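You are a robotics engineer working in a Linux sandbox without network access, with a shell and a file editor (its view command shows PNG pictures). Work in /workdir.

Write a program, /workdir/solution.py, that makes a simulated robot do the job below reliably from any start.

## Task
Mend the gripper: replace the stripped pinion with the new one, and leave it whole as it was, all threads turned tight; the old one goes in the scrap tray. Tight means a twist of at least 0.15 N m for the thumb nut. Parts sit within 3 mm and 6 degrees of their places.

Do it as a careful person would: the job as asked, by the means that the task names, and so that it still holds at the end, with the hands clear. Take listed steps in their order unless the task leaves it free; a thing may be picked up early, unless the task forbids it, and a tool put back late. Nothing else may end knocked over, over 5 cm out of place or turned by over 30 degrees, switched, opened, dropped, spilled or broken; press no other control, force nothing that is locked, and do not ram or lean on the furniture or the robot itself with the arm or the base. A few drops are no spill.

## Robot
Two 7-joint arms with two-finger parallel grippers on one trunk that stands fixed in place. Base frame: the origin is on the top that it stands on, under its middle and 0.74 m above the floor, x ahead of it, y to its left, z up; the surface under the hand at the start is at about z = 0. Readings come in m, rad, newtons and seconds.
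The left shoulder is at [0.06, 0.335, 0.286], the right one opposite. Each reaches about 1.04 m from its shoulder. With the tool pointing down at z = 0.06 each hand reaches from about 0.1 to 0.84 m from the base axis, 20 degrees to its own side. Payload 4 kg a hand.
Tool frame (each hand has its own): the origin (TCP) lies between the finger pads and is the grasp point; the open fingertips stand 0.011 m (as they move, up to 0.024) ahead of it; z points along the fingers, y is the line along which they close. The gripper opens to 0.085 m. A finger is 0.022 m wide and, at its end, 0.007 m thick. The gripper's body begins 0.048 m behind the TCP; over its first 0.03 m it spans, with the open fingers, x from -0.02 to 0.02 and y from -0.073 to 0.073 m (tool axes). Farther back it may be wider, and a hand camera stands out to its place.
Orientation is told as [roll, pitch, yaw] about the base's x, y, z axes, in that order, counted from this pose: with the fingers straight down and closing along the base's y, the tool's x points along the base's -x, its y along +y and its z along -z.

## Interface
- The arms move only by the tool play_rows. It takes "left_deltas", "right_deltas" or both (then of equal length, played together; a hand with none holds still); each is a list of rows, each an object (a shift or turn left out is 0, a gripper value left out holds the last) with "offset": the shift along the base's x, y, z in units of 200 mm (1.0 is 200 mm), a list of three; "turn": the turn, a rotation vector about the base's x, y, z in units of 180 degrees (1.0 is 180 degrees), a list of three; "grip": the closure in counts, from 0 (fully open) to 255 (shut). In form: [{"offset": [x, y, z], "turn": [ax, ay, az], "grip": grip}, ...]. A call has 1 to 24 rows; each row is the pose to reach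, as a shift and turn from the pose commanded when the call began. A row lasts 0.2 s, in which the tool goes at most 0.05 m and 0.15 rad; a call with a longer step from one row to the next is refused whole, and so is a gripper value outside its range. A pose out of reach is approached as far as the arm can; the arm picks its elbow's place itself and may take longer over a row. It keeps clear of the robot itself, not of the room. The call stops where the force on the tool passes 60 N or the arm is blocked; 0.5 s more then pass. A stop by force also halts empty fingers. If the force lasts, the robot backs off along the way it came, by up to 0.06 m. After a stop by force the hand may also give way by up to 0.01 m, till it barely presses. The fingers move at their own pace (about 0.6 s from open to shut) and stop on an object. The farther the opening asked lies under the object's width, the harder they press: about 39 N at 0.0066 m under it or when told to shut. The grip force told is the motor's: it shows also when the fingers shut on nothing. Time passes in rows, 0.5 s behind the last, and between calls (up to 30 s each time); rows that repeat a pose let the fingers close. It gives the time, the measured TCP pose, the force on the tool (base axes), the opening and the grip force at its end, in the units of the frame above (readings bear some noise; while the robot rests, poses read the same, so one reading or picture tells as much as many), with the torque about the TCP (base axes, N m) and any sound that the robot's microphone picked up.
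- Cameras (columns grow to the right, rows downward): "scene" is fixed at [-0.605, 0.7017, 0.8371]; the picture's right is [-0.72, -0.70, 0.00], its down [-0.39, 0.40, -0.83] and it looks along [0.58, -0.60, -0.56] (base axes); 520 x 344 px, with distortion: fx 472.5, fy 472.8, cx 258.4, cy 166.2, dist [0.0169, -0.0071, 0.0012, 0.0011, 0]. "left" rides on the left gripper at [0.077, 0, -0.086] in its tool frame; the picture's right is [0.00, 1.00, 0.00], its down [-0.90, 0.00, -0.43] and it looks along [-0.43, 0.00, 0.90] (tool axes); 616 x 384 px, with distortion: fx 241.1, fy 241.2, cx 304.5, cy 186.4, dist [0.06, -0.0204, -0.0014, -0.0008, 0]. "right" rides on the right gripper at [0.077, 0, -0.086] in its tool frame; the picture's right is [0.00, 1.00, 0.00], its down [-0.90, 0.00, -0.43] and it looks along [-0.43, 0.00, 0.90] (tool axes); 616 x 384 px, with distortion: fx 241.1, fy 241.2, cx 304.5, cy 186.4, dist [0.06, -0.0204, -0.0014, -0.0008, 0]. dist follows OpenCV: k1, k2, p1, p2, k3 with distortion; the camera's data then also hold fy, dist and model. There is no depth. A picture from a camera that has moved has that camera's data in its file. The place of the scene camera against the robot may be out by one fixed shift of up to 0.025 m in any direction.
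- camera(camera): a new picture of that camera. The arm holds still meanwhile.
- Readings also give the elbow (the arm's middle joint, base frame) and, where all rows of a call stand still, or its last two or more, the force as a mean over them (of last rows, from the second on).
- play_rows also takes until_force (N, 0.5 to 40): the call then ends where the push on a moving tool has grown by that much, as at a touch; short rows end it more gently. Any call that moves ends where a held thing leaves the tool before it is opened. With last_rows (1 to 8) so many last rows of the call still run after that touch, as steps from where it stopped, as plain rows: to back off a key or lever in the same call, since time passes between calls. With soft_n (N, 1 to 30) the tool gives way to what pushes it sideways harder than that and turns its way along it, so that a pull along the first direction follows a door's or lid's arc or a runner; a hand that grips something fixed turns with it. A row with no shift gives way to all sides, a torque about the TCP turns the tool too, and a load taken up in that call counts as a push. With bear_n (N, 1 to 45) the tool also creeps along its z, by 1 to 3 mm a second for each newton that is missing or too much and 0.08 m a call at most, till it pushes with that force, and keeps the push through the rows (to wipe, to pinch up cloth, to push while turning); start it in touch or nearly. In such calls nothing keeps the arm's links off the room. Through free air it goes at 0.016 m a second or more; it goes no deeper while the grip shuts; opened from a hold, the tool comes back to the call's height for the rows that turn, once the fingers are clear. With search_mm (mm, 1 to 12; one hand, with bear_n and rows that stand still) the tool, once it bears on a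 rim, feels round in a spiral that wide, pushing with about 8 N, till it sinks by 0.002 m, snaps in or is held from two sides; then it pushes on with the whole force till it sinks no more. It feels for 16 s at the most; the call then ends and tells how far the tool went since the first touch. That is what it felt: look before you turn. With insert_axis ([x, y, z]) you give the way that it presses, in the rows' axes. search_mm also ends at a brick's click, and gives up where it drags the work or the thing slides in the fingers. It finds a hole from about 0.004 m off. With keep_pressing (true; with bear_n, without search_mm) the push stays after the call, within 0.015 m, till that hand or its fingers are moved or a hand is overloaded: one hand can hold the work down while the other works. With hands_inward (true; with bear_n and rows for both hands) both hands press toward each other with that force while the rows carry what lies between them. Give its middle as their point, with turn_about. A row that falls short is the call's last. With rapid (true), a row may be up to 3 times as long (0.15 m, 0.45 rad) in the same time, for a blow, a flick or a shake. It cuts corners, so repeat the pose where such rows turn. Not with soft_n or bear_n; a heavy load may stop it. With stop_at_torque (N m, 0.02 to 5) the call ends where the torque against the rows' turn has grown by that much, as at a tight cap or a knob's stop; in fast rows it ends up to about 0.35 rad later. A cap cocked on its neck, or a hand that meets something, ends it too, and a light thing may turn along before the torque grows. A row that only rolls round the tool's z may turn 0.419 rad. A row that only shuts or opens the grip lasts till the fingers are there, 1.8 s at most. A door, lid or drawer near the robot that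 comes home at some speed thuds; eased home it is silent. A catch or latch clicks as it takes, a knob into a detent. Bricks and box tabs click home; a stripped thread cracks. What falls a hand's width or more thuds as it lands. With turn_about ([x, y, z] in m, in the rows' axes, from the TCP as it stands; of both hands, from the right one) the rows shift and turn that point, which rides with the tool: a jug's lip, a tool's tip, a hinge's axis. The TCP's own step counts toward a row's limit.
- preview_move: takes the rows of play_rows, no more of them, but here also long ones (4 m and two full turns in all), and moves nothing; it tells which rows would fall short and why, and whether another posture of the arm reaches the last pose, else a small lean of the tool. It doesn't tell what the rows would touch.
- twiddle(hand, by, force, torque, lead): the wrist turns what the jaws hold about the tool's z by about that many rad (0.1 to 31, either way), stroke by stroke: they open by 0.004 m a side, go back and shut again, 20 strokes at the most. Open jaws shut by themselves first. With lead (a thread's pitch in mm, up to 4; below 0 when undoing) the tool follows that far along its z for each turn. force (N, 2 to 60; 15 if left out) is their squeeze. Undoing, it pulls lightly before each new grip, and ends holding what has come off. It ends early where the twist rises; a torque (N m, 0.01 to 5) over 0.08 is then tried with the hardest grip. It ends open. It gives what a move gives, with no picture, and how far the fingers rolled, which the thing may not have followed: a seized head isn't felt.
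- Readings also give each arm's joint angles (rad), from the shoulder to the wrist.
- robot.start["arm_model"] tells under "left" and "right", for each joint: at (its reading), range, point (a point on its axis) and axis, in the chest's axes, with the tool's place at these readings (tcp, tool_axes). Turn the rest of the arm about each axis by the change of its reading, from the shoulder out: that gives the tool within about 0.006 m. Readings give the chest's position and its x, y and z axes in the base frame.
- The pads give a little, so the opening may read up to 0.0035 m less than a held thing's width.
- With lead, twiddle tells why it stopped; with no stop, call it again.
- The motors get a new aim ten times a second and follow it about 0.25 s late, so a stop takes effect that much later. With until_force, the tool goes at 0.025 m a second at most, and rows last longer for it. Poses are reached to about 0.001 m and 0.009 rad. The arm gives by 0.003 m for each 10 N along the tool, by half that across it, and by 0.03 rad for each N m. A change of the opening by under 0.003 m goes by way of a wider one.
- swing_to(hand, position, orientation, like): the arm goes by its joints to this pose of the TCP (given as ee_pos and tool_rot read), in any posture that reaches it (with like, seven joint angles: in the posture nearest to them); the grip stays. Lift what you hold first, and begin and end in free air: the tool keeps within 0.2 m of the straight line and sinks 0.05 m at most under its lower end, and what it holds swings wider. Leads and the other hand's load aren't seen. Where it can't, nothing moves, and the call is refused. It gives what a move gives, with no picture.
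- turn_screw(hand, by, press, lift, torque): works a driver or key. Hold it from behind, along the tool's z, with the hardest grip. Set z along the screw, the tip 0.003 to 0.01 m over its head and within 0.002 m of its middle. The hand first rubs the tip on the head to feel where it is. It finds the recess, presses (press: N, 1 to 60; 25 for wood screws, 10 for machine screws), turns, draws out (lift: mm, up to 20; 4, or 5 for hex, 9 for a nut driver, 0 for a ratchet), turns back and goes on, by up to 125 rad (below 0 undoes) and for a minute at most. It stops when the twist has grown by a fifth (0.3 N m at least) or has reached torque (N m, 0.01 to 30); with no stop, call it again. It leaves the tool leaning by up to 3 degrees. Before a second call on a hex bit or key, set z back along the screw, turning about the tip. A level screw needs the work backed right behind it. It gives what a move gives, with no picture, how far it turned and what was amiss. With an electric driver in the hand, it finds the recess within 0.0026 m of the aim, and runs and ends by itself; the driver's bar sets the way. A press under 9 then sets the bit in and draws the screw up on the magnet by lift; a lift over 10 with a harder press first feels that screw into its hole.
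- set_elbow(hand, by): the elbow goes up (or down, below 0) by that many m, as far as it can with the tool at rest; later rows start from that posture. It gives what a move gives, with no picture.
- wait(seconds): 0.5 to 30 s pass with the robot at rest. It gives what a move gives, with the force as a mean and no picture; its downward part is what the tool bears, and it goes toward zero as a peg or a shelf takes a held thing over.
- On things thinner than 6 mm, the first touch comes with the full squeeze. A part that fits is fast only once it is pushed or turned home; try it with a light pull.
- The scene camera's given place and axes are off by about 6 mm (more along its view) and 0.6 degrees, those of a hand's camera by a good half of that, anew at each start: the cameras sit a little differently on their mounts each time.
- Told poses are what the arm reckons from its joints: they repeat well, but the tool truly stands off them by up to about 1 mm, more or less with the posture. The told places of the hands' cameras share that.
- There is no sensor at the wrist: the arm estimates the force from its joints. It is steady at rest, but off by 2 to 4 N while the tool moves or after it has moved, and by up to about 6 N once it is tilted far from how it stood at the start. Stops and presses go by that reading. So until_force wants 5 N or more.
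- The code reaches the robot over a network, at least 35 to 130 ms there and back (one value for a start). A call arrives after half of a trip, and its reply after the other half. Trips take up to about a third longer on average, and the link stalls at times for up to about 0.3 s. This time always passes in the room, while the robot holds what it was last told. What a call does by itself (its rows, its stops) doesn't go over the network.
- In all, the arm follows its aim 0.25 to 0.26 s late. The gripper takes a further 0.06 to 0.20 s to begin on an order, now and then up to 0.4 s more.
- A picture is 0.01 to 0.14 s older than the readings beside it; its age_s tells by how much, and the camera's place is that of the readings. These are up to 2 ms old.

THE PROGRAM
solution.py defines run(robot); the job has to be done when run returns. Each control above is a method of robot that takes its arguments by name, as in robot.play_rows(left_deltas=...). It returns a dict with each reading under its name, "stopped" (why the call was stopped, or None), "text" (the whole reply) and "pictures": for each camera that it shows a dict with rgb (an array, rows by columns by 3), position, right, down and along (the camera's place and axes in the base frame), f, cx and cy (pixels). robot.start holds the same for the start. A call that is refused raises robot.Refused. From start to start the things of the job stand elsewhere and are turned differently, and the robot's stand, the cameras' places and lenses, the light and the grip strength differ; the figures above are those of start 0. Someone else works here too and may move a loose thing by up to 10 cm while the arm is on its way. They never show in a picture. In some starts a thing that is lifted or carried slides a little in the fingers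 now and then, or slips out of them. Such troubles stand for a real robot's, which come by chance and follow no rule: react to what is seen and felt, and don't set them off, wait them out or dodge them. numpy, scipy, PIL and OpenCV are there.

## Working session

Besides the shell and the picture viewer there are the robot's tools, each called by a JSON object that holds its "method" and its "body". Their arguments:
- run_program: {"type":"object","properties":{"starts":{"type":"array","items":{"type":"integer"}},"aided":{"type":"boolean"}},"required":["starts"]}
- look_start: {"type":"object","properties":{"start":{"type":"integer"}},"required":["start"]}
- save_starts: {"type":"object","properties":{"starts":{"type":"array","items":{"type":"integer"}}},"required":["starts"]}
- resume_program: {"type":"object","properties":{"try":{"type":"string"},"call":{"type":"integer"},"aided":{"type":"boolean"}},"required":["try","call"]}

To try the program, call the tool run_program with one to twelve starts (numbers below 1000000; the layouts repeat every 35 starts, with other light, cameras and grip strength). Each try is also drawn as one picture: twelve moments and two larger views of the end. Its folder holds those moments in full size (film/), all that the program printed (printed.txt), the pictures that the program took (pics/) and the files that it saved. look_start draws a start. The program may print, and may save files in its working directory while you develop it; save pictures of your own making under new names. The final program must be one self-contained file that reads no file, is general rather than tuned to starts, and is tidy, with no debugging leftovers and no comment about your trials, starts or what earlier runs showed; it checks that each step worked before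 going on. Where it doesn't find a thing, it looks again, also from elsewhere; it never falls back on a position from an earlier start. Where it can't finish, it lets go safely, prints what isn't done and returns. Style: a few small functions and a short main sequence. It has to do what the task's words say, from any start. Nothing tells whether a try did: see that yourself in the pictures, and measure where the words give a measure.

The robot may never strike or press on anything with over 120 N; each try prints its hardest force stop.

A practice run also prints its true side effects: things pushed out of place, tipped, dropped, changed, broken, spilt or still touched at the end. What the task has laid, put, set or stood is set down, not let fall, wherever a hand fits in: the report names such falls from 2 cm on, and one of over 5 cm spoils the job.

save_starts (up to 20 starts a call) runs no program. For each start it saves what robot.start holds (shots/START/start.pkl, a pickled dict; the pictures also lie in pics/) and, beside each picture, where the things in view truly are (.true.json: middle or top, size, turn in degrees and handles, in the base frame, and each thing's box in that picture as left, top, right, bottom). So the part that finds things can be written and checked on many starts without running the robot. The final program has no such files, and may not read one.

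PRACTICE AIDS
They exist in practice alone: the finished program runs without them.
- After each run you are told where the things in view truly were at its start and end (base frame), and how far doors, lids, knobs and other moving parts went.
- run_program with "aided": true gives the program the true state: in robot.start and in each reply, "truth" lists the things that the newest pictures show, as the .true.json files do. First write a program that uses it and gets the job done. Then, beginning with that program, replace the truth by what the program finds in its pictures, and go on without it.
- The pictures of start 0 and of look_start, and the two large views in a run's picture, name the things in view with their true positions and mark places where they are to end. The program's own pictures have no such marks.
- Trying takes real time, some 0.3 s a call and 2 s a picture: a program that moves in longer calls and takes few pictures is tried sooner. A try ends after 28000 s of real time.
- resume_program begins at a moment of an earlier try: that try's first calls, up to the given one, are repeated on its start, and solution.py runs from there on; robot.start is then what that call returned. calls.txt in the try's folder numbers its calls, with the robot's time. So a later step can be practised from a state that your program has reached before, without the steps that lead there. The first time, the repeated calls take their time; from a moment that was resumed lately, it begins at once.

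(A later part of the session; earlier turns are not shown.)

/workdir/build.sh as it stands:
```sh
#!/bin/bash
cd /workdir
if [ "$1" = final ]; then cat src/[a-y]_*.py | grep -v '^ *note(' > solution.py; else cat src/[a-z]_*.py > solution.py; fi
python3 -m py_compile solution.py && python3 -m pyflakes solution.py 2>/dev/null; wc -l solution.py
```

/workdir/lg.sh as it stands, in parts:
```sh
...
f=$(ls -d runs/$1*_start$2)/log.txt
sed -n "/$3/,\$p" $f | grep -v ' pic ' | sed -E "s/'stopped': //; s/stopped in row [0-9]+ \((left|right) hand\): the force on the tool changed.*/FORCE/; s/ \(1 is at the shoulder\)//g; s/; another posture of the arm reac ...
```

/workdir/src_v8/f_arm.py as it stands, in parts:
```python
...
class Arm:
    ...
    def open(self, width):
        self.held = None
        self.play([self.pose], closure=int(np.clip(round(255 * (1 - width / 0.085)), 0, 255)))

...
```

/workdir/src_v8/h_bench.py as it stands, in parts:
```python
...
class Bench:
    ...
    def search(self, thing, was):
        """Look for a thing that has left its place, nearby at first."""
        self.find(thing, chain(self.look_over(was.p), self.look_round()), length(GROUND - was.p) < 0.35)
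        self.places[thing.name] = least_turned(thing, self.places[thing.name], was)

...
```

{"method": "run_program", "body": {"starts": [724,725,726,727,728,729,730,731,732,733,734,735]}}

```text
start 724: the program ran to its end; ended at 1138 s after 631 calls; force stops 0; side effects: none; picture: runs/052_start724/film.png
truly, at the start (base frame, m): gripper body middle [0.18, -0.16, 0.025], turned -173.0 degrees; short rack finger middle [0.153, -0.102, 0.025], turned -173.0 degrees; long rack finger middle [0.194, -0.117, 0.025], turned -173.0 degrees; new pinion middle [0.267, -0.339, 0.012], turned 111.0 degrees; window cover middle [0.179, -0.154, 0.036], turned -173.0 degrees; thumb nut middle [0.206, -0.151, 0.047], turned -173.0 degrees; thumb nut middle [0.152, -0.157, 0.047], turned -173.0 degrees; stripped pinion middle [0.179, -0.154, 0.032], turned -173.0 degrees; scrap tray top [0.147, 0.039, 0.004], turned -83.0 degrees; leaflet middle [0.428, -0.055, 0.133], turned -107.0 degrees; hex key set middle [0.504, -0.69, 0.014], turned 115.0 degrees
truly, at the end (base frame, m): gripper body middle [0.181, -0.16, 0.025], turned -172.0 degrees; short rack finger middle [0.153, -0.103, 0.025], turned -171.0 degrees; long rack finger middle [0.194, -0.117, 0.025], turned -172.0 degrees; new pinion middle [0.18, -0.154, 0.032], turned 37.0 degrees; window cover middle [0.18, -0.154, 0.035], turned -172.0 degrees; thumb nut middle [0.207, -0.15, 0.047], turned -83.0 degrees; thumb nut middle [0.154, -0.158, 0.047], turned 84.0 degrees; stripped pinion middle [0.146, 0.038, 0.016], turned -29.0 degrees; scrap tray top [0.147, 0.039, 0.004], turned -83.0 degrees; leaflet middle [0.428, -0.055, 0.133], turned -107.0 degrees; scrap tray middle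 [0.147, 0.039, 0.015], turned -83.0 degrees
The gripper is mended.

start 725: the program ran to its end; ended at 1093 s after 610 calls; force stops 0; side effects: none; picture: runs/052_start725/film.png
truly, at the start (base frame, m): gripper body middle [0.175, 0.077, 0.025], turned -109.0 degrees; short rack finger middle [0.111, 0.078, 0.025], turned -109.0 degrees; long rack finger middle [0.142, 0.109, 0.025], turned -109.0 degrees; new pinion middle [-0.097, 0.12, 0.012], turned -90.0 degrees; window cover middle [0.169, 0.079, 0.036], turned -109.0 degrees; thumb nut middle [0.178, 0.104, 0.047], turned -109.0 degrees; thumb nut middle [0.16, 0.053, 0.047], turned -109.0 degrees; stripped pinion middle [0.169, 0.079, 0.032], turned -109.0 degrees; scrap tray top [0.39, 0.416, 0.004], turned -159.0 degrees; leaflet middle [0.459, 0.022, 0.133], turned -141.0 degrees; scrap tray middle [0.39, 0.416, 0.015], turned -159.0 degrees
truly, at the end (base frame, m): gripper body middle [0.174, 0.075, 0.025], turned -109.0 degrees; short rack finger middle [0.11, 0.076, 0.025], turned -109.0 degrees; long rack finger middle [0.14, 0.106, 0.025], turned -109.0 degrees; new pinion middle [0.168, 0.077, 0.032], turned -81.0 degrees; window cover middle [0.167, 0.077, 0.035], turned -109.0 degrees; thumb nut middle [0.176, 0.102, 0.047], turned -172.0 degrees; thumb nut middle [0.159, 0.051, 0.047], turned 87.0 degrees; stripped pinion middle [0.391, 0.417, 0.016], turned -60.0 degrees; scrap tray top [0.39, 0.416, 0.004], turned -159.0 degrees; leaflet middle [0.459, 0.022, 0.133], turned -141.0 degrees
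The gripper is mended.

start 726: the program ran to its end; ended at 1235 s after 676 calls; force stops 0; side effects: none; picture: runs/052_start726/film.png
truly, at the start (base frame, m): gripper body middle [0.172, -0.189, 0.025], turned -102.0 degrees; short rack finger middle [0.109, -0.195, 0.025], turned -102.0 degrees; long rack finger middle [0.136, -0.161, 0.025], turned -102.0 degrees; new pinion middle [0.227, -0.35, 0.012], turned 89.0 degrees; window cover middle [0.166, -0.188, 0.036], turned -102.0 degrees; thumb nut middle [0.172, -0.161, 0.047], turned -102.0 degrees; thumb nut middle [0.161, -0.214, 0.047], turned -102.0 degrees; stripped pinion middle [0.166, -0.188, 0.032], turned -102.0 degrees; scrap tray top [0.193, 0.205, 0.004], turned -114.0 degrees; leaflet middle [0.414, -0.191, 0.133], turned -75.0 degrees; hex key set middle [0.504, -0.64, 0.014], turned 115.0 degrees; scrap tray middle [0.193, 0.205, 0.015], turned -114.0 degrees
truly, at the end (base frame, m): gripper body middle [0.171, -0.193, 0.025], turned -96.0 degrees; short rack finger middle [0.109, -0.205, 0.025], turned -96.0 degrees; long rack finger middle [0.132, -0.171, 0.025], turned -96.0 degrees; new pinion middle [0.164, -0.192, 0.032], turned 50.0 degrees; window cover middle [0.164, -0.193, 0.035], turned -96.0 degrees; thumb nut middle [0.167, -0.165, 0.047], turned 178.0 degrees; thumb nut middle [0.162, -0.219, 0.047], turned -179.0 degrees; stripped pinion middle [0.194, 0.205, 0.016], turned 0.0 degrees; scrap tray top [0.193, 0.205, 0.004], turned -114.0 degrees; leaflet middle [0.414, -0.191, 0.133], turned -75.0 degrees
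The gripper is mended.

start 727: the program ran to its end; ended at 1118 s after 629 calls; force stops 0; side effects: none; picture: runs/052_start727/film.png
truly, at the start (base frame, m): gripper body middle [0.181, 0.122, 0.025], turned 150.0 degrees; short rack finger middle [0.194, 0.184, 0.025], turned 150.0 degrees; long rack finger middle [0.219, 0.148, 0.025], turned 150.0 degrees; new pinion middle [-0.042, 0.31, 0.012], turned -3.0 degrees; window cover middle [0.184, 0.127, 0.036], turned 150.0 degrees; thumb nut middle [0.208, 0.114, 0.047], turned 150.0 degrees; thumb nut middle [0.161, 0.141, 0.047], turned 150.0 degrees; stripped pinion middle [0.184, 0.127, 0.032], turned 150.0 degrees; scrap tray top [0.206, -0.074, 0.004], turned 101.0 degrees; scrap tray middle [0.206, -0.074, 0.015], turned 101.0 degrees
truly, at the end (base frame, m): gripper body middle [0.181, 0.123, 0.025], turned 149.0 degrees; short rack finger middle [0.196, 0.184, 0.025], turned 149.0 degrees; long rack finger middle [0.219, 0.148, 0.025], turned 149.0 degrees; new pinion middle [0.185, 0.128, 0.032], turned 119.0 degrees; window cover middle [0.185, 0.128, 0.035], turned 150.0 degrees; thumb nut middle [0.208, 0.115, 0.047], turned -35.0 degrees; thumb nut middle [0.161, 0.142, 0.047], turned -81.0 degrees; stripped pinion middle [0.206, -0.073, 0.016], turned 29.0 degrees; scrap tray top [0.206, -0.074, 0.004], turned 101.0 degrees; scrap tray middle [0.206, -0.074, 0.015], turned 101.0 degrees
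Setback: the second thumb nut slipped out of the fingers
The gripper is mended.

start 728: the program ran to its end; ended at 1467 s after 788 calls; force stops 0; side effects: none; picture: runs/052_start728/film.png
truly, at the start (base frame, m): gripper body middle [0.16, 0.021, 0.025], turned 119.0 degrees; short rack finger middle [0.204, 0.068, 0.025], turned 119.0 degrees; long rack finger middle [0.206, 0.024, 0.025], turned 119.0 degrees; new pinion middle [0.191, 0.253, 0.012], turned -174.0 degrees; window cover middle [0.166, 0.024, 0.036], turned 119.0 degrees; thumb nut middle [0.179, 0.001, 0.047], turned 119.0 degrees; thumb nut middle [0.153, 0.048, 0.047], turned 119.0 degrees; stripped pinion middle [0.166, 0.024, 0.032], turned 119.0 degrees; scrap tray top [0.036, -0.162, 0.004], turned 100.0 degrees
truly, at the end (base frame, m): gripper body middle [0.158, 0.02, 0.025], turned 110.0 degrees; short rack finger middle [0.208, 0.058, 0.025], turned 110.0 degrees; long rack finger middle [0.203, 0.016, 0.025], turned 110.0 degrees; new pinion middle [0.164, 0.022, 0.032], turned -162.0 degrees; window cover middle [0.164, 0.022, 0.035], turned 111.0 degrees; thumb nut middle [0.173, -0.003, 0.047], turned -21.0 degrees; thumb nut middle [0.154, 0.047, 0.047], turned -49.0 degrees; stripped pinion middle [0.036, -0.162, 0.016], turned -61.0 degrees; scrap tray top [0.036, -0.162, 0.004], turned 100.0 degrees; scrap tray middle [0.036, -0.162, 0.015], turned 100.0 degrees
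Setback: the second thumb nut does not get tight
The gripper is mended.

start 729: the program ran to its end; ended at 1179 s after 620 calls; force stops 0; side effects: none; picture: runs/052_start729/film.png
truly, at the start (base frame, m): gripper body middle [0.198, -0.018, 0.025], turned -70.0 degrees; short rack finger middle [0.148, -0.057, 0.025], turned -70.0 degrees; long rack finger middle [0.152, -0.014, 0.025], turned -70.0 degrees; new pinion middle [0.233, -0.221, 0.012], turned 55.0 degrees; window cover middle [0.192, -0.02, 0.036], turned -70.0 degrees; thumb nut middle [0.183, 0.005, 0.047], turned -70.0 degrees; thumb nut middle [0.201, -0.045, 0.047], turned -70.0 degrees; scrap tray top [0.057, 0.183, 0.004], turned -124.0 degrees; leaflet middle [0.444, -0.035, 0.133], turned -95.0 degrees; calculator middle [0.483, 0.45, 0.01], turned -98.0 degrees
truly, at the end (base frame, m): gripper body middle [0.198, -0.015, 0.025], turned -69.0 degrees; short rack finger middle [0.148, -0.055, 0.025], turned -69.0 degrees; long rack finger middle [0.152, -0.012, 0.025], turned -68.0 degrees; new pinion middle [0.192, -0.017, 0.032], turned -9.0 degrees; window cover middle [0.191, -0.018, 0.035], turned -69.0 degrees; thumb nut middle [0.182, 0.007, 0.047], turned -120.0 degrees; thumb nut middle [0.202, -0.043, 0.047], turned -141.0 degrees; stripped pinion middle [0.06, 0.182, 0.016], turned -150.0 degrees; scrap tray top [0.057, 0.183, 0.004], turned -124.0 degrees; leaflet middle [0.444, -0.035, 0.133], turned -95.0 degrees; scrap tray middle [0.057, 0.183, 0.015], turned -124.0 degrees
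Setback: the fingers missed the new pinion
The gripper is mended.

start 730: the program ran to its end; ended at 1400 s after 770 calls; force stops 0; side effects: none; picture: runs/052_start730/film.png
truly, at the start (base frame, m): gripper body middle [0.046, 0.155, 0.025], turned 107.0 degrees; short rack finger middle [0.099, 0.191, 0.025], turned 107.0 degrees; long rack finger middle [0.091, 0.148, 0.025], turned 107.0 degrees; new pinion middle [-0.091, 0.082, 0.012], turned -5.0 degrees; window cover middle [0.052, 0.157, 0.036], turned 107.0 degrees; thumb nut middle [0.06, 0.131, 0.047], turned 107.0 degrees; thumb nut middle [0.044, 0.183, 0.047], turned 107.0 degrees; stripped pinion middle [0.052, 0.157, 0.032], turned 107.0 degrees; scrap tray top [0.018, -0.143, 0.004], turned 111.0 degrees
truly, at the end (base frame, m): gripper body middle [0.044, 0.155, 0.025], turned 108.0 degrees; short rack finger middle [0.095, 0.192, 0.025], turned 108.0 degrees; long rack finger middle [0.089, 0.151, 0.025], turned 108.0 degrees; new pinion middle [0.05, 0.157, 0.032], turned 108.0 degrees; window cover middle [0.051, 0.157, 0.035], turned 108.0 degrees; thumb nut middle [0.058, 0.132, 0.047], turned 30.0 degrees; thumb nut middle [0.042, 0.183, 0.047], turned -57.0 degrees; stripped pinion middle [0.018, -0.144, 0.016], turned 60.0 degrees; scrap tray top [0.018, -0.143, 0.004], turned 111.0 degrees
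The gripper is mended.

start 731: the program ran to its end; ended at 1111 s after 628 calls; force stops 0; side effects: none; picture: runs/052_start731/film.png
truly, at the start (base frame, m): gripper body middle [0.221, 0.114, 0.025], turned 51.0 degrees; short rack finger middle [0.28, 0.091, 0.025], turned 51.0 degrees; long rack finger middle [0.241, 0.072, 0.025], turned 51.0 degrees; new pinion middle [0.012, 0.096, 0.012], turned 165.0 degrees; window cover middle [0.226, 0.109, 0.036], turned 51.0 degrees; thumb nut middle [0.209, 0.088, 0.047], turned 51.0 degrees; thumb nut middle [0.243, 0.131, 0.047], turned 51.0 degrees; stripped pinion middle [0.226, 0.109, 0.032], turned 51.0 degrees; scrap tray top [0.131, -0.108, 0.004], turned 108.0 degrees; scrap tray middle [0.131, -0.108, 0.015], turned 108.0 degrees
truly, at the end (base frame, m): gripper body middle [0.219, 0.116, 0.025], turned 52.0 degrees; short rack finger middle [0.278, 0.093, 0.025], turned 52.0 degrees; long rack finger middle [0.239, 0.075, 0.025], turned 52.0 degrees; new pinion middle [0.224, 0.112, 0.032], turned 172.0 degrees; window cover middle [0.224, 0.112, 0.035], turned 52.0 degrees; thumb nut middle [0.207, 0.091, 0.047], turned -2.0 degrees; thumb nut middle [0.241, 0.133, 0.047], turned 4.0 degrees; stripped pinion middle [0.131, -0.109, 0.016], turned 90.0 degrees; scrap tray top [0.131, -0.108, 0.004], turned 108.0 degrees; scrap tray middle [0.131, -0.108, 0.015], turned 108.0 degrees
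The gripper is mended.

start 732: the program ran to its end; ended at 1093 s after 608 calls; force stops 0; side effects: none; picture: runs/052_start732/film.png
truly, at the start (base frame, m): gripper body middle [0.344, 0.335, 0.025], turned -119.0 degrees; short rack finger middle [0.282, 0.347, 0.025], turned -119.0 degrees; long rack finger middle [0.317, 0.372, 0.025], turned -119.0 degrees; new pinion middle [0.267, 0.208, 0.012], turned 157.0 degrees; window cover middle [0.339, 0.338, 0.036], turned -119.0 degrees; thumb nut middle [0.352, 0.362, 0.047], turned -119.0 degrees; thumb nut middle [0.326, 0.315, 0.047], turned -119.0 degrees; stripped pinion middle [0.339, 0.338, 0.032], turned -119.0 degrees; scrap tray top [0.451, 0.549, 0.004], turned -129.0 degrees; scrap tray middle [0.451, 0.549, 0.015], turned -129.0 degrees; leaflet middle [0.565, 0.184, 0.133], turned -141.0 degrees; hex key set middle [0.186, -0.314, 0.014], turned 70.0 degrees
truly, at the end (base frame, m): gripper body middle [0.346, 0.335, 0.025], turned -120.0 degrees; short rack finger middle [0.284, 0.348, 0.025], turned -120.0 degrees; long rack finger middle [0.32, 0.372, 0.025], turned -120.0 degrees; new pinion middle [0.34, 0.338, 0.032], turned -150.0 degrees; window cover middle [0.34, 0.338, 0.035], turned -119.0 degrees; thumb nut middle [0.353, 0.362, 0.047], turned 94.0 degrees; thumb nut middle [0.327, 0.315, 0.047], turned 113.0 degrees; stripped pinion middle [0.451, 0.551, 0.016], turned -159.0 degrees; scrap tray top [0.451, 0.549, 0.004], turned -129.0 degrees; leaflet middle [0.565, 0.184, 0.133], turned -141.0 degrees; hex key set middle [0.186, -0.314, 0.014], turned 70.0 degrees
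Setback: the fingers missed the new pinion
The gripper is mended.

start 733: the program ran to its end; ended at 1090 s after 614 calls; force stops 0; side effects: none; picture: runs/052_start733/film.png
truly, at the start (base frame, m): gripper body middle [0.316, 0.343, 0.025], turned -138.0 degrees; short rack finger middle [0.261, 0.376, 0.025], turned -138.0 degrees; long rack finger middle [0.303, 0.387, 0.025], turned -138.0 degrees; new pinion middle [0.26, 0.207, 0.012], turned -33.0 degrees; window cover middle [0.312, 0.348, 0.036], turned -138.0 degrees; thumb nut middle [0.332, 0.366, 0.047], turned -138.0 degrees; thumb nut middle [0.292, 0.33, 0.047], turned -138.0 degrees; stripped pinion middle [0.312, 0.348, 0.032], turned -138.0 degrees; scrap tray top [0.465, 0.576, 0.004], turned -105.0 degrees; scrap tray middle [0.465, 0.576, 0.015], turned -105.0 degrees; leaflet middle [0.574, 0.134, 0.133], turned -142.0 degrees
truly, at the end (base frame, m): gripper body middle [0.311, 0.341, 0.025], turned -141.0 degrees; short rack finger middle [0.26, 0.377, 0.025], turned -143.0 degrees; long rack finger middle [0.299, 0.384, 0.025], turned -141.0 degrees; new pinion middle [0.307, 0.346, 0.032], turned 3.0 degrees; window cover middle [0.307, 0.346, 0.035], turned -141.0 degrees; thumb nut middle [0.328, 0.363, 0.047], turned 103.0 degrees; thumb nut middle [0.286, 0.329, 0.047], turned 51.0 degrees; stripped pinion middle [0.465, 0.578, 0.016], turned -151.0 degrees; scrap tray top [0.465, 0.576, 0.004], turned -105.0 degrees; leaflet middle [0.574, 0.134, 0.133], turned -142.0 degrees; hex key set middle [0.186, -0.314, 0.014], turned 70.0 degrees
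The gripper is mended.

start 734: the program ran to its end; ended at 1206 s after 648 calls; force stops 0; side effects: none; picture: runs/052_start734/film.png
truly, at the start (base frame, m): gripper body middle [0.187, -0.068, 0.025], turned -148.0 degrees; short rack finger middle [0.138, -0.027, 0.025], turned -148.0 degrees; long rack finger middle [0.182, -0.022, 0.025], turned -148.0 degrees; new pinion middle [0.047, -0.097, 0.012], turned -168.0 degrees; window cover middle [0.184, -0.062, 0.036], turned -148.0 degrees; thumb nut middle [0.207, -0.048, 0.047], turned -148.0 degrees; thumb nut middle [0.161, -0.077, 0.047], turned -148.0 degrees; stripped pinion middle [0.184, -0.062, 0.032], turned -148.0 degrees; scrap tray top [0.124, 0.147, 0.004], turned -67.0 degrees; leaflet middle [0.459, 0.092, 0.133], turned -87.0 degrees; hex key set middle [0.504, -0.54, 0.014], turned 115.0 degrees; scrap tray middle [0.124, 0.147, 0.015], turned -67.0 degrees
truly, at the end (base frame, m): gripper body middle [0.188, -0.068, 0.025], turned -148.0 degrees; short rack finger middle [0.14, -0.028, 0.025], turned -148.0 degrees; long rack finger middle [0.182, -0.023, 0.025], turned -147.0 degrees; new pinion middle [0.185, -0.063, 0.032], turned -88.0 degrees; window cover middle [0.185, -0.063, 0.035], turned -147.0 degrees; thumb nut middle [0.208, -0.048, 0.047], turned 171.0 degrees; thumb nut middle [0.162, -0.077, 0.047], turned 138.0 degrees; stripped pinion middle [0.124, 0.148, 0.016], turned -75.0 degrees; scrap tray top [0.124, 0.147, 0.004], turned -67.0 degrees; leaflet middle [0.459, 0.092, 0.133], turned -87.0 degrees; scrap tray middle [0.124, 0.147, 0.015], turned -67.0 degrees
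The gripper is mended.

start 735: the program ran to its end; ended at 1152 s after 643 calls; force stops 0; side effects: none; picture: runs/052_start735/film.png
truly, at the start (base frame, m): gripper body middle [0.207, -0.061, 0.025], turned -78.0 degrees; short rack finger middle [0.151, -0.093, 0.025], turned -78.0 degrees; long rack finger middle [0.162, -0.05, 0.025], turned -78.0 degrees; new pinion middle [0.154, -0.287, 0.012], turned 72.0 degrees; window cover middle [0.2, -0.062, 0.036], turned -78.0 degrees; thumb nut middle [0.195, -0.036, 0.047], turned -78.0 degrees; thumb nut middle [0.206, -0.089, 0.047], turned -78.0 degrees; stripped pinion middle [0.2, -0.062, 0.032], turned -78.0 degrees; scrap tray top [0.02, 0.184, 0.004], turned -87.0 degrees; leaflet middle [0.46, -0.137, 0.133], turned -84.0 degrees
truly, at the end (base frame, m): gripper body middle [0.21, -0.061, 0.025], turned -80.0 degrees; short rack finger middle [0.154, -0.09, 0.025], turned -80.0 degrees; long rack finger middle [0.166, -0.049, 0.025], turned -80.0 degrees; new pinion middle [0.204, -0.062, 0.032], turned 40.0 degrees; window cover middle [0.204, -0.063, 0.035], turned -80.0 degrees; thumb nut middle [0.199, -0.036, 0.047], turned -139.0 degrees; thumb nut middle [0.209, -0.089, 0.047], turned -149.0 degrees; stripped pinion middle [0.021, 0.183, 0.016], turned 30.0 degrees; scrap tray top [0.02, 0.184, 0.004], turned -87.0 degrees; leaflet middle [0.46, -0.137, 0.133], turned -84.0 degrees
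The gripper is mended.
```

```bash
cd /workdir && ls runs/052_start728; head -3 runs/052_start728/calls.txt | cut -c1-400; grep -n "stop_at_torque" runs/052_start728/calls.txt | cut -c1-300 | tail -40
```

```text
calls.txt
film
film.png
pics
printed.txt
solution.py
1 0.1 s camera
2 0.2 s camera
3 0.4 s camera
```

View /workdir/runs/052_start728/film.png

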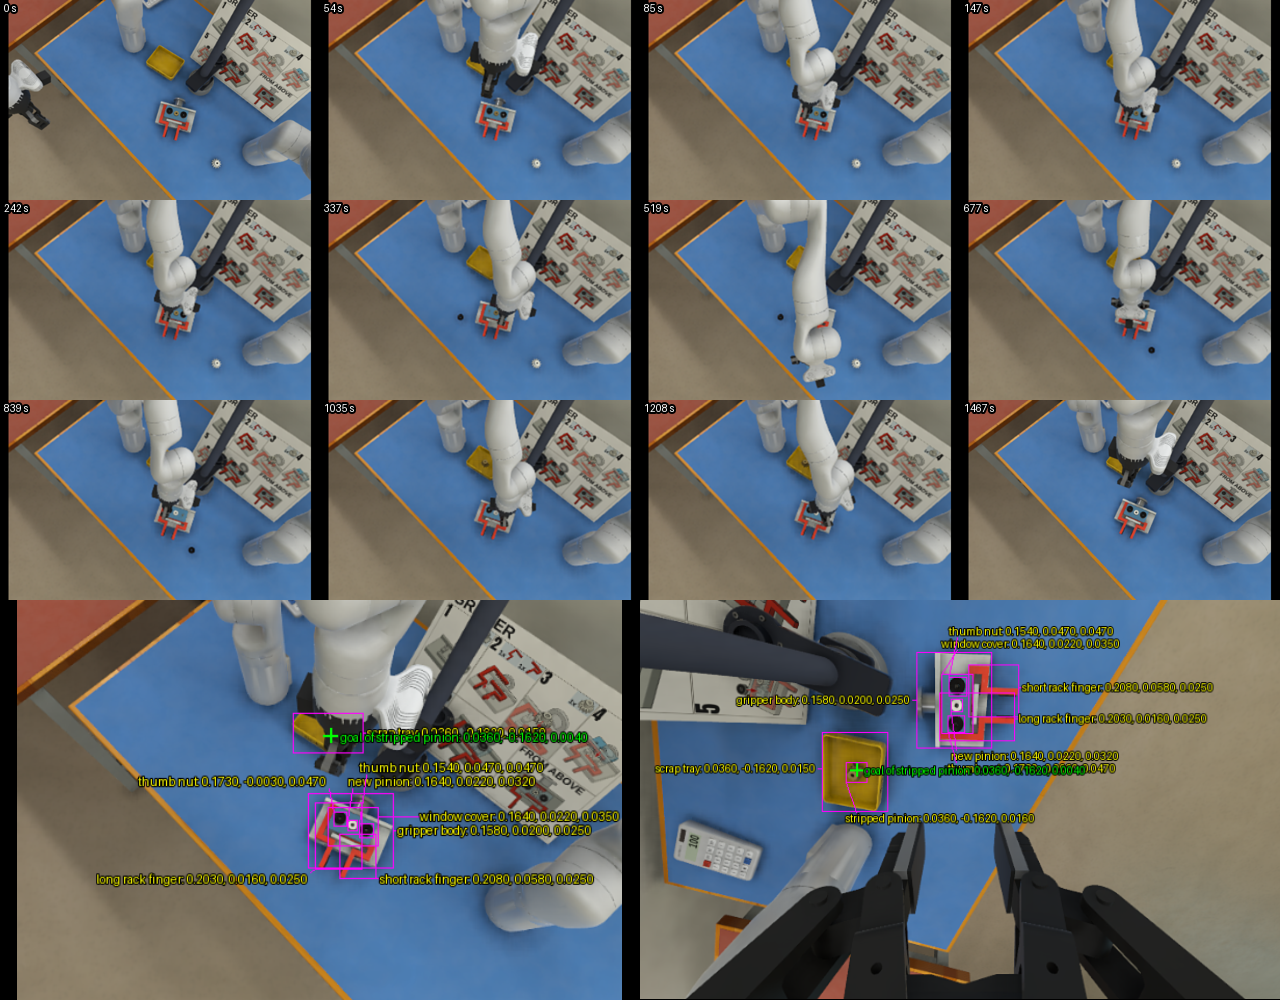

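```bash
cd /workdir && ./build.sh
```

```text
1900 solution.py
```

{"method": "run_program", "body": {"starts": [728,729,732], "aided": true}}

```text
start 728: the program ran to its end; ended at 1275 s after 709 calls; force stops 0; side effects: none; picture: runs/053_start728/film.png
truly, at the start (base frame, m): gripper body middle [0.16, 0.021, 0.025], turned 119.0 degrees; short rack finger middle [0.204, 0.068, 0.025], turned 119.0 degrees; long rack finger middle [0.206, 0.024, 0.025], turned 119.0 degrees; new pinion middle [0.191, 0.253, 0.012], turned -174.0 degrees; window cover middle [0.166, 0.024, 0.036], turned 119.0 degrees; thumb nut middle [0.179, 0.001, 0.047], turned 119.0 degrees; thumb nut middle [0.153, 0.048, 0.047], turned 119.0 degrees; stripped pinion middle [0.166, 0.024, 0.032], turned 119.0 degrees; scrap tray top [0.036, -0.162, 0.004], turned 100.0 degrees
truly, at the end (base frame, m): gripper body middle [0.159, 0.02, 0.025], turned 113.0 degrees; short rack finger middle [0.207, 0.061, 0.025], turned 113.0 degrees; long rack finger middle [0.205, 0.018, 0.025], turned 113.0 degrees; new pinion middle [0.165, 0.022, 0.032], turned -158.0 degrees; window cover middle [0.165, 0.022, 0.035], turned 113.0 degrees; thumb nut middle [0.176, -0.002, 0.047], turned -22.0 degrees; thumb nut middle [0.154, 0.047, 0.047], turned -44.0 degrees; stripped pinion middle [0.036, -0.163, 0.016], turned -30.0 degrees; scrap tray top [0.036, -0.162, 0.004], turned 100.0 degrees; scrap tray middle [0.036, -0.162, 0.015], turned 100.0 degrees
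The gripper is mended.
t 1275.0 cpu 37

start 729: the program ran to its end; ended at 1166 s after 617 calls; force stops 0; side effects: none; picture: runs/053_start729/film.png
truly, at the start (base frame, m): gripper body middle [0.198, -0.018, 0.025], turned -70.0 degrees; short rack finger middle [0.148, -0.057, 0.025], turned -70.0 degrees; long rack finger middle [0.152, -0.014, 0.025], turned -70.0 degrees; new pinion middle [0.233, -0.221, 0.012], turned 55.0 degrees; window cover middle [0.192, -0.02, 0.036], turned -70.0 degrees; thumb nut middle [0.183, 0.005, 0.047], turned -70.0 degrees; thumb nut middle [0.201, -0.045, 0.047], turned -70.0 degrees; scrap tray top [0.057, 0.183, 0.004], turned -124.0 degrees; leaflet middle [0.444, -0.035, 0.133], turned -95.0 degrees; calculator middle [0.483, 0.45, 0.01], turned -98.0 degrees
truly, at the end (base frame, m): gripper body middle [0.201, -0.015, 0.025], turned -72.0 degrees; short rack finger middle [0.149, -0.052, 0.025], turned -71.0 degrees; long rack finger middle [0.156, -0.01, 0.025], turned -72.0 degrees; new pinion middle [0.195, -0.017, 0.032], turned 48.0 degrees; window cover middle [0.194, -0.017, 0.035], turned -72.0 degrees; thumb nut middle [0.186, 0.009, 0.047], turned -121.0 degrees; thumb nut middle [0.203, -0.042, 0.047], turned -135.0 degrees; stripped pinion middle [0.059, 0.181, 0.016], turned -60.0 degrees; scrap tray top [0.057, 0.183, 0.004], turned -124.0 degrees; leaflet middle [0.444, -0.035, 0.133], turned -95.0 degrees; scrap tray middle [0.057, 0.183, 0.015], turned -124.0 degrees
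The gripper is mended.
t 1166.4 cpu 39

start 732: the program ran to its end; ended at 1136 s after 644 calls; force stops 0; side effects: none; picture: runs/053_start732/film.png
truly, at the start (base frame, m): gripper body middle [0.344, 0.335, 0.025], turned -119.0 degrees; short rack finger middle [0.282, 0.347, 0.025], turned -119.0 degrees; long rack finger middle [0.317, 0.372, 0.025], turned -119.0 degrees; new pinion middle [0.267, 0.208, 0.012], turned 157.0 degrees; window cover middle [0.339, 0.338, 0.036], turned -119.0 degrees; thumb nut middle [0.352, 0.362, 0.047], turned -119.0 degrees; thumb nut middle [0.326, 0.315, 0.047], turned -119.0 degrees; stripped pinion middle [0.339, 0.338, 0.032], turned -119.0 degrees; scrap tray top [0.451, 0.549, 0.004], turned -129.0 degrees; scrap tray middle [0.451, 0.549, 0.015], turned -129.0 degrees; leaflet middle [0.565, 0.184, 0.133], turned -141.0 degrees; hex key set middle [0.186, -0.314, 0.014], turned 70.0 degrees
truly, at the end (base frame, m): gripper body middle [0.347, 0.336, 0.025], turned -120.0 degrees; short rack finger middle [0.285, 0.349, 0.025], turned -120.0 degrees; long rack finger middle [0.321, 0.373, 0.025], turned -120.0 degrees; new pinion middle [0.342, 0.339, 0.032], turned -60.0 degrees; window cover middle [0.341, 0.339, 0.035], turned -120.0 degrees; thumb nut middle [0.355, 0.362, 0.047], turned 41.0 degrees; thumb nut middle [0.328, 0.315, 0.047], turned 102.0 degrees; stripped pinion middle [0.451, 0.55, 0.016], turned 180.0 degrees; scrap tray top [0.451, 0.549, 0.004], turned -129.0 degrees; leaflet middle [0.565, 0.184, 0.133], turned -141.0 degrees; hex key set middle [0.186, -0.314, 0.014], turned 70.0 degrees
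Setback: the cover slipped out of the fingers
The gripper is mended.
t 1135.8 cpu 37
```

```bash
cd /workdir && cp final_v8.py solution.py; f=runs/053_start728/log.txt; sed -n '/screw the first/,$p' $f | grep -E "stop_at_torque': 0.3\} p|====|pic " | sed -E "s/'stopped': //; s/ p\[.*\] r/ r/; s/q \[.*\] e[0-9.]+//; s/stripped.*//; s/(short|long|window|new|scrap)[^]]*\] y-?[0-9]+//g" | cut -c1-260 | tail -60; tail -220 runs/052_start728/calls.txt | awk '{printf "%s ", $0; if (NR%3==0) print ""}' | cut -c1-250 | head -50
```

```text
==== screw the first thumb nut tight t=652.7 cpu=31 fitter=right
  #367 pic right gripper [0.159, 0.02, 0.025] y120     thumb nu[0.268, -0.067, 0.007] y5 thumb nu[0.22, 0.157, 0.007] y-39 
  #371 pic right gripper [0.159, 0.02, 0.025] y120     thumb nu[0.268, -0.067, 0.007] y5 thumb nu[0.22, 0.157, 0.007] y-39 
  #373 pic right gripper [0.159, 0.02, 0.025] y120     thumb nu[0.268, -0.067, 0.007] y5 thumb nu[0.22, 0.157, 0.007] y-39 
  #380 pic right gripper [0.159, 0.02, 0.025] y120     thumb nu[0.178, -0.001, 0.068] y18 thumb nu[0.22, 0.157, 0.007] y-39 
  #455 pic right gripper [0.161, 0.02, 0.025] y116     thumb nu[0.178, -0.001, 0.047] y105 thumb nu[0.22, 0.157, 0.007] y-39 
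  #459 pic right gripper [0.161, 0.02, 0.025] y116     thumb nu[0.178, -0.001, 0.047] y105 thumb nu[0.22, 0.157, 0.007] y-39 
  #464 t852.5 play_ r {'bear_n': np.float64(4.96), 'stop_at_torque': 0.3} r[0.0, 0.004, -1.937] w0.0241 g31 F[2.2, 1.0, 6.3] Mz-0.12  
  #467 pic right gripper [0.161, 0.02, 0.025] y116     thumb nu[0.178, -0.001, 0.047] y43 thumb nu[0.22, 0.157, 0.007] y-39 
  #471 t864.3 play_ r {'bear_n': np.float64(5.52), 'stop_at_torque': 0.3} r[-0.002, 0.003, -1.925] w0.0231 g30 F[0.2, 1.0, 4.0] Mz0.27  
  #474 pic right gripper [0.16, 0.02, 0.025] y116     thumb nu[0.178, -0.001, 0.047] y-4 thumb nu[0.22, 0.157, 0.007] y-39 
  #478 t878.3 play_ r {'bear_n': np.float64(5.6800000000000015), 'stop_at_torque': 0.3} r[0.0, 0.0, -1.932] w0.0241 g31 F[0.0, 3.1, 4.6] Mz0.03  
  #481 pic right gripper [0.161, 0.02, 0.025] y116     thumb nu[0.178, -0.001, 0.047] y-16 thumb nu[0.22, 0.157, 0.007] y-39 
  #485 t887.5 play_ r {'bear_n': np.float64(5.76), 'stop_at_torque': 0.3} r[0.004, -0.003, -1.15] w0.0234 g30 F[0.3, 2.6, 1.1] Mz-0.03  {'stopped in row 10 (right hand): the torque grew by the amount asked; the commanded pose is now the measured one', 'stopped
  #488 pic right gripper [0.161, 0.02, 0.025] y116     thumb nu[0.178, -0.001, 0.047] y-17 thumb nu[0.22, 0.157, 0.007] y-39 
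  #492 t898.3 play_ r {'bear_n': np.float64(5.440000000000001), 'stop_at_torque': 0.3} r[0.0, 0.004, -1.686] w0.0234 g31 F[0.5, 1.0, 1.0] Mz-0.01  {'stopped in row 20 (right hand): the torque grew by the amount asked; the commanded pose is now the measured one
  #495 pic right gripper [0.161, 0.02, 0.025] y115     thumb nu[0.178, -0.001, 0.047] y-18 thumb nu[0.22, 0.157, 0.007] y-39 
  #499 t910.4 play_ r {'bear_n': np.float64(5.440000000000001), 'stop_at_torque': 0.3} r[-0.002, -0.002, -1.923] w0.0241 g31 F[-1.2, 2.7, 4.6] Mz0.11  
  #502 pic right gripper [0.161, 0.02, 0.025] y115     thumb nu[0.178, -0.001, 0.047] y-19 thumb nu[0.22, 0.157, 0.007] y-39 
  #506 t921.5 play_ r {'bear_n': np.float64(5.6000000000000005), 'stop_at_torque': 0.3} r[-0.002, 0.005, -1.725] w0.0234 g30 F[1.5, 2.0, 0.6] Mz-0.03  {'stopped in row 21 (right hand): the torque grew by the amount asked; the commanded pose is now the measured
  #509 pic right gripper [0.161, 0.02, 0.025] y115     thumb nu[0.178, -0.001, 0.047] y-20 thumb nu[0.22, 0.157, 0.007] y-39 
==== screw the second thumb nut tight t=924.8 cpu=34 fitter=right
  #513 pic right gripper [0.161, 0.02, 0.025] y115     thumb nu[0.178, -0.001, 0.047] y-20 thumb nu[0.22, 0.157, 0.007] y-39 
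  #517 pic right gripper [0.161, 0.02, 0.025] y115     thumb nu[0.178, -0.001, 0.047] y-20 thumb nu[0.22, 0.157, 0.007] y-39 
  #519 pic right gripper [0.161, 0.02, 0.025] y115     thumb nu[0.178, -0.001, 0.047] y-20 thumb nu[0.22, 0.157, 0.007] y-39 
  #526 pic right gripper [0.161, 0.02, 0.025] y115     thumb nu[0.178, -0.001, 0.047] y-20 thumb nu[0.155, 0.047, 0.068] y2 T1 
  #601 pic right gripper [0.161, 0.019, 0.025] y114     thumb nu[0.178, -0.002, 0.047] y-21 thumb nu[0.155, 0.047, 0.047] y78 
  #605 pic right gripper [0.161, 0.019, 0.025] y114     thumb nu[0.178, -0.002, 0.047] y-21 thumb nu[0.155, 0.047, 0.047] y78 
  #610 t1120.9 play_ r {'bear_n': np.float64(5.440000000000001), 'stop_at_torque': 0.3} r[-0.002, 0.003, -1.691] w0.0234 g30 F[0.9, 0.6, 6.7] Mz-0.2  
  #613 pic right gripper [0.161, 0.019, 0.025] y114     thumb nu[0.178, -0.002, 0.047] y-21 thumb nu[0.155, 0.047, 0.047] y15 
  #617 t1132.8 play_ r {'bear_n': np.float64(5.52), 'stop_at_torque': 0.3} r[0.002, 0.0, -1.695] w0.0234 g31 F[-0.1, 2.0, 4.6] Mz0.03  
  #620 pic right gripper [0.16, 0.019, 0.025] y115     thumb nu[0.177, -0.002, 0.047] y-21 thumb nu[0.155, 0.047, 0.047] y-31 
  #624 t1145.2 play_ r {'bear_n': np.float64(5.6800000000000015), 'stop_at_torque': 0.3} r[0.003, 0.002, -1.691] w0.0241 g31 F[2.1, 1.9, 4.7] Mz0.06  
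  #627 pic right gripper [0.16, 0.019, 0.025] y115     thumb nu[0.177, -0.002, 0.047] y-21 thumb nu[0.155, 0.047, 0.047] y-33 
  #631 t1157.1 play_ r {'bear_n': np.float64(5.440000000000001), 'stop_at_torque': 0.3} r[-0.002, -0.004, -1.695] w0.0241 g31 F[-0.6, 0.7, 4.8] Mz0.01  
  #634 pic right gripper [0.16, 0.019, 0.025] y114     thumb nu[0.177, -0.003, 0.047] y-21 thumb nu[0.155, 0.047, 0.047] y-35 
  #638 t1169.8 play_ r {'bear_n': np.float64(5.52), 'stop_at_torque': 0.3} r[-0.002, 0.0, -1.696] w0.0241 g31 F[0.3, 0.4, 4.2] Mz-0.06  
  #641 pic right gripper [0.16, 0.02, 0.025] y114     thumb nu[0.177, -0.002, 0.047] y-21 thumb nu[0.155, 0.047, 0.047] y-36 
  #645 t1178.6 play_ r {'bear_n': np.float64(4.96), 'stop_at_torque': 0.3} r[0.0, 0.002, -0.969] w0.0234 g31 F[-0.3, 1.7, 0.9] Mz0.03  {'stopped in row 11 (right hand): the torque grew by the amount asked; the commanded pose is now the measured one', 'stopped 
  #648 pic right gripper [0.16, 0.02, 0.025] y114     thumb nu[0.177, -0.002, 0.047] y-21 thumb nu[0.155, 0.047, 0.047] y-36 
  #652 t1190.0 play_ r {'bear_n': np.float64(5.76), 'stop_at_torque': 0.3} r[-0.004, 0.002, -1.688] w0.0241 g31 F[0.6, 0.9, 6.5] Mz-0.05  
  #655 pic right gripper [0.16, 0.02, 0.025] y114     thumb nu[0.177, -0.002, 0.047] y-21 thumb nu[0.155, 0.047, 0.047] y-37 
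  #659 t1201.1 play_ r {'bear_n': np.float64(5.440000000000001), 'stop_at_torque': 0.3} r[-0.005, -0.007, -1.52] w0.0234 g31 F[0.8, 0.4, -0.2] Mz-0.13  {'stopped in row 21 (right hand): the torque grew by the amount asked; the commanded pose is now the measure
  #662 pic right gripper [0.16, 0.02, 0.025] y114     thumb nu[0.177, -0.002, 0.047] y-21 thumb nu[0.155, 0.047, 0.047] y-38 
  #666 t1213.0 play_ r {'bear_n': np.float64(5.440000000000001), 'stop_at_torque': 0.3} r[-0.002, 0.005, -1.689] w0.0241 g30 F[-0.2, 1.7, 2.9] Mz0.04  
  #669 pic right gripper [0.16, 0.02, 0.025] y114     thumb nu[0.177, -0.002, 0.047] y-21 thumb nu[0.155, 0.047, 0.047] y-39 
  #673 t1224.7 play_ r {'bear_n': np.float64(5.280000000000001), 'stop_at_torque': 0.3} r[-0.005, 0.002, -1.691] w0.0241 g31 F[-2.0, 0.3, 5.7] Mz0.15  
  #676 pic right gripper [0.16, 0.02, 0.025] y114     thumb nu[0.177, -0.002, 0.047] y-21 thumb nu[0.155, 0.048, 0.047] y-41 
  #680 t1237.5 play_ r {'bear_n': np.float64(5.52), 'stop_at_torque': 0.3} r[0.003, 0.0, -1.695] w0.0234 g31 F[-0.8, 0.5, 6.0] Mz0.04  
  #683 pic right gripper [0.16, 0.021, 0.025] y113     thumb nu[0.177, -0.002, 0.047] y-23 thumb nu[0.156, 0.048, 0.047] y-43 
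  #687 t1249.8 play_ r {'bear_n': np.float64(5.440000000000001), 'stop_at_torque': 0.3} r[-0.004, -0.002, -1.695] w0.0234 g31 F[0.3, 1.4, 2.8] Mz-0.02  
  #690 pic right gripper [0.16, 0.02, 0.025] y113     thumb nu[0.176, -0.002, 0.047] y-23 thumb nu[0.155, 0.047, 0.047] y-44 
  #694 t1260.8 play_ r {'bear_n': np.float64(5.6800000000000015), 'stop_at_torque': 0.3} r[0.004, 0.0, -1.688] w0.0234 g30 F[0.5, 1.2, 5.5] Mz0.12  
  #697 pic right gripper [0.159, 0.02, 0.025] y113     thumb nu[0.176, -0.002, 0.047] y-22 thumb nu[0.155, 0.047, 0.047] y-45 
  #701 t1268.3 play_ r {'bear_n': np.float64(5.2), 'stop_at_torque': 0.3} r[0.0, -0.004, -0.663] w0.0234 g31 F[1.9, 2.7, 0.5] Mz-0.29  {'stopped in row 6 (right hand): the torque grew by the amount asked; the commanded pose is now the measured one', 'stopped i
  #704 pic right gripper [0.159, 0.02, 0.025] y113     thumb nu[0.176, -0.002, 0.047] y-22 thumb nu[0.154, 0.047, 0.047] y-44 
==== look at the work t=1271.1 cpu=36 fitter=right
  #708 pic right gripper [0.159, 0.02, 0.025] y113     thumb nu[0.176, -0.002, 0.047] y-22 thumb nu[0.154, 0.047, 0.047] y-44 
569 1057.4 s play_rows 570 1058.1 s play_rows 571 1059.1 s play_rows 
572 1064.5 s play_rows 573 1065.4 s play_rows 574 1069.0 s play_rows 
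575 1069.8 s play_rows 576 1071.0 s play_rows 577 1076.3 s play_rows 
578 1077.3 s play_rows 579 1078.5 s play_rows 580 1078.6 s preview_move 
581 1083.3 s play_rows 582 1083.4 s camera 583 1084.5 s play_rows 
584 1084.5 s preview_move 585 1085.7 s play_rows 586 1085.7 s camera 
587 1087.6 s play_rows 588 1088.8 s play_rows 589 1089.6 s play_rows 
590 1090.7 s play_rows 591 1095.9 s play_rows 592 1097.8 s play_rows 
593 1098.6 s play_rows 594 1100.3 s play_rows 595 1101.1 s play_rows 
596 1102.3 s play_rows 597 1109.0 s play_rows 598 1110.4 s play_rows 
599 1111.2 s play_rows 600 1113.0 s play_rows 601 1113.7 s play_rows 
602 1114.7 s play_rows 603 1121.1 s play_rows 604 1122.5 s play_rows 
605 1123.3 s play_rows 606 1125.1 s play_rows 607 1125.8 s play_rows 
608 1127.0 s play_rows 609 1133.0 s play_rows 610 1134.4 s play_rows 
611 1135.1 s play_rows 612 1136.9 s play_rows 613 1137.7 s play_rows 
614 1138.7 s play_rows 615 1145.0 s play_rows 616 1146.6 s play_rows 
617 1147.4 s play_rows 618 1149.2 s play_rows 619 1149.9 s play_rows 
620 1150.9 s play_rows 621 1156.5 s play_rows 622 1158.3 s play_rows 
623 1159.1 s play_rows 624 1160.9 s play_rows 625 1161.7 s play_rows 
626 1162.8 s play_rows 627 1169.2 s play_rows 628 1170.6 s play_rows 
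629 1171.3 s play_rows 630 1173.1 s play_rows 631 1173.9 s play_rows 
632 1175.0 s play_rows 633 1180.5 s play_rows 634 1181.5 s play_rows 
635 1182.3 s play_rows 636 1184.0 s play_rows 637 1185.0 s play_rows 
638 1186.1 s play_rows 639 1192.1 s play_rows 640 1193.5 s play_rows 
641 1194.2 s play_rows 642 1196.0 s play_rows 643 1196.8 s play_rows 
644 1198.0 s play_rows 645 1204.3 s play_rows 646 1205.3 s play_rows 
647 1206.1 s play_rows 648 1207.8 s play_rows 649 1208.6 s play_rows 
650 1209.8 s play_rows 651 1215.7 s play_rows 652 1217.3 s play_rows 
653 1218.1 s play_rows 654 1219.8 s play_rows 655 1220.6 s play_rows 
656 1221.8 s play_rows 657 1224.3 s play_rows 658 1225.3 s play_rows 
659 1226.0 s play_rows 660 1227.2 s play_rows 661 1228.0 s play_rows 
662 1229.2 s play_rows 663 1235.6 s play_rows 664 1237.0 s play_rows 
665 1237.8 s play_rows 666 1239.5 s play_rows 667 1240.5 s play_rows 
668 1241.6 s play_rows 669 1248.0 s play_rows 670 1249.4 s play_rows 
671 1250.2 s play_rows 672 1251.9 s play_rows 673 1252.7 s play_rows 
674 1253.8 s play_rows 675 1259.8 s play_rows 676 1261.4 s play_rows 
677 1262.3 s play_rows 678 1264.1 s play_rows 679 1264.9 s play_rows 
680 1265.8 s play_rows 681 1272.2 s play_rows 682 1273.6 s play_rows 
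683 1274.4 s play_rows 684 1275.3 s play_rows 685 1276.3 s play_rows 
686 1276.4 s preview_move 687 1278.0 s play_rows 688 1278.0 s camera 
689 1279.3 s play_rows 690 1279.3 s preview_move 691 1280.3 s play_rows 
692 1280.4 s camera 693 1282.3 s play_rows 694 1283.4 s play_rows 
695 1284.2 s play_rows 696 1285.4 s play_rows 697 1291.3 s play_rows 
698 1293.2 s play_rows 699 1294.0 s play_rows 700 1295.8 s play_rows 
701 1296.5 s play_rows 702 1297.7 s play_rows 703 1303.7 s play_rows 
704 1305.1 s play_rows 705 1305.8 s play_rows 706 1307.6 s play_rows 
707 1308.4 s play_rows 708 1309.3 s play_rows 709 1315.7 s play_rows 
710 1317.1 s play_rows 711 1317.9 s play_rows 712 1319.6 s play_rows 
713 1320.4 s play_rows 714 1321.6 s play_rows 715 1327.5 s play_rows 
716 1328.7 s play_rows 717 1329.5 s play_rows 718 1331.2 s play_rows 
```

```bash
cd /workdir && python3 - <<'EOF'
import glob,re,numpy as np
rows=[]
for f in sorted(glob.glob('runs/0[3-5]*/log.txt')):
    cur=None; seqs=[]
    for l in open(f):
        if l.startswith('==== screw'): cur=[]; seqs.append(cur)
        if cur is not None and "'stop_at_torque': 0.3}" in l:
            g=float(re.search(r' g(\d+) ',l).group(1)); b=re.search(r"bear_n': (?:np.float64\()?([\d.]+)",l)
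            cur.append((g,float(b.group(1)) if b else 0,'torque grew' in l))
    for s in seqs:
        if s: rows.append((np.mean([x[0] for x in s]),np.mean([x[1] for x in s]),''.join('S' if x[2] else '.' for x in s),f.split('/')[1]))
rows.sort()
for r in rows[:40]: print(f'{r[0]:.1f} {r[1]:.1f} {r[2]:18s} {r[3]}')
print(len(rows), np.percentile([r[0] for r in rows],[0,5,10,25,50,75,100]))
import collections
for lo,hi in ((0,30),(30,32),(32,34),(34,37),(37,50)):
    L=[len(r[2]) for r in rows if lo<=r[0]<hi]; print(lo,hi,len(L),np.mean(L) if L else 0,max(L) if L else 0)
EOF
```

```text
Traceback (most recent call last):
  File "<stdin>", line 8, in <module>
AttributeError: 'NoneType' object has no attribute 'group'
```

```bash
cd /workdir && cat > strokes.py <<'EOF'
import glob,re,numpy as np,sys
rows=[]
for f in sorted(glob.glob(f'runs/{sys.argv[1]}*/log.txt')):
    cur=None; seqs=[]
    for l in open(f):
        if l.startswith('==== screw'): cur=[]; seqs.append(cur)
        if cur is not None and "'stop_at_torque': 0." in l and re.search(r' g(\d+) ',l):
            g=float(re.search(r' g(\d+) ',l).group(1)); b=re.search(r"bear_n': (?:np.float64\()?([\d.]+)",l)
            cur.append((g,float(b.group(1)) if b else 0,'torque grew' in l))
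    for s in seqs:
        if s: rows.append((np.mean([x[0] for x in s]),np.mean([x[1] for x in s]),''.join('S' if x[2] else '.' for x in s),f.split('/')[1]))
rows.sort()
for r in rows[:40]: print(f'{r[0]:.1f} {r[1]:.1f} {r[2]:18s} {r[3]}')
print(len(rows), np.percentile([r[0] for r in rows],[0,5,10,25,50,75,100]))
for lo,hi in ((0,30),(30,32),(32,34),(34,37),(37,50)):
    L=[len(r[2]) for r in rows if lo<=r[0]<hi]; print(lo,hi,len(L),np.mean(L) if L else 0,max(L) if L else 0)
EOF
python3 strokes.py '0[2-5]'
```

```text
27.9 3.0 ......SS..S        029_start8
28.0 2.9 ..SSS              029_start8
28.7 3.8 ...SSS             040_start50
28.8 3.7 .SSS               040_start50
28.8 3.8 .SSS               029_start9
28.8 3.7 .SS.S              029_start9
28.8 3.8 ..SSS              040_start57
29.0 4.0 .SSS               040_start57
29.3 4.7 SSS                034_start21
29.8 4.6 ..SSS              031_start24
30.0 4.5 .SSS               031_start24
30.0 4.7 .SSS               034_start21
30.6 5.5 ...SS.S            053_start728
30.6 5.5 ..SSS              040_start51
30.8 5.4 .SSS               040_start51
30.8 5.5 .....S.S.....S     053_start728
31.7 6.3 ..SS.S             053_start732
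31.8 6.2 .SSS               053_start729
31.8 6.4 .SSS               053_start729
31.8 6.5 .SSS               040_start48
31.8 6.2 ..SSS              040_start48
31.8 6.4 ..SS.S             053_start732
32.0 6.2 ..SSS              031_start34
32.0 6.2 .S.SS              031_start34
32.0 6.2 ..S.SS             040_start54
32.0 6.2 ..SSS              040_start54
32.0 6.2 .SSS               031_start29
32.0 6.3 .S.SS              047_start353
32.0 6.3 .SSS               047_start353
32.0 6.4 ....SSS            031_start29
32.5 6.9 .SSS               040_start58
32.8 6.9 .SSS               040_start58
32.8 7.1 .SSS               047_start359
33.0 7.1 ..SSS              047_start359
33.6 8.0 ..SSS              029_start30
34.0 7.9 ..SSS              029_start30
34.4 8.6 ..SSS              034_start28
34.5 8.6 .SSS               031_start28
34.8 8.5 .SSS               040_start53
34.8 8.5 .SSS               034_start28
94 [27.90909091 28.7825     29.86       32.         34.8        38.5625
 44.        ]
0 30 10 5.2 11
30 32 12 5.583333333333333 14
32 34 13 4.846153846153846 7
34 37 29 4.517241379310345 6
37 50 30 4.433333333333334 6
```

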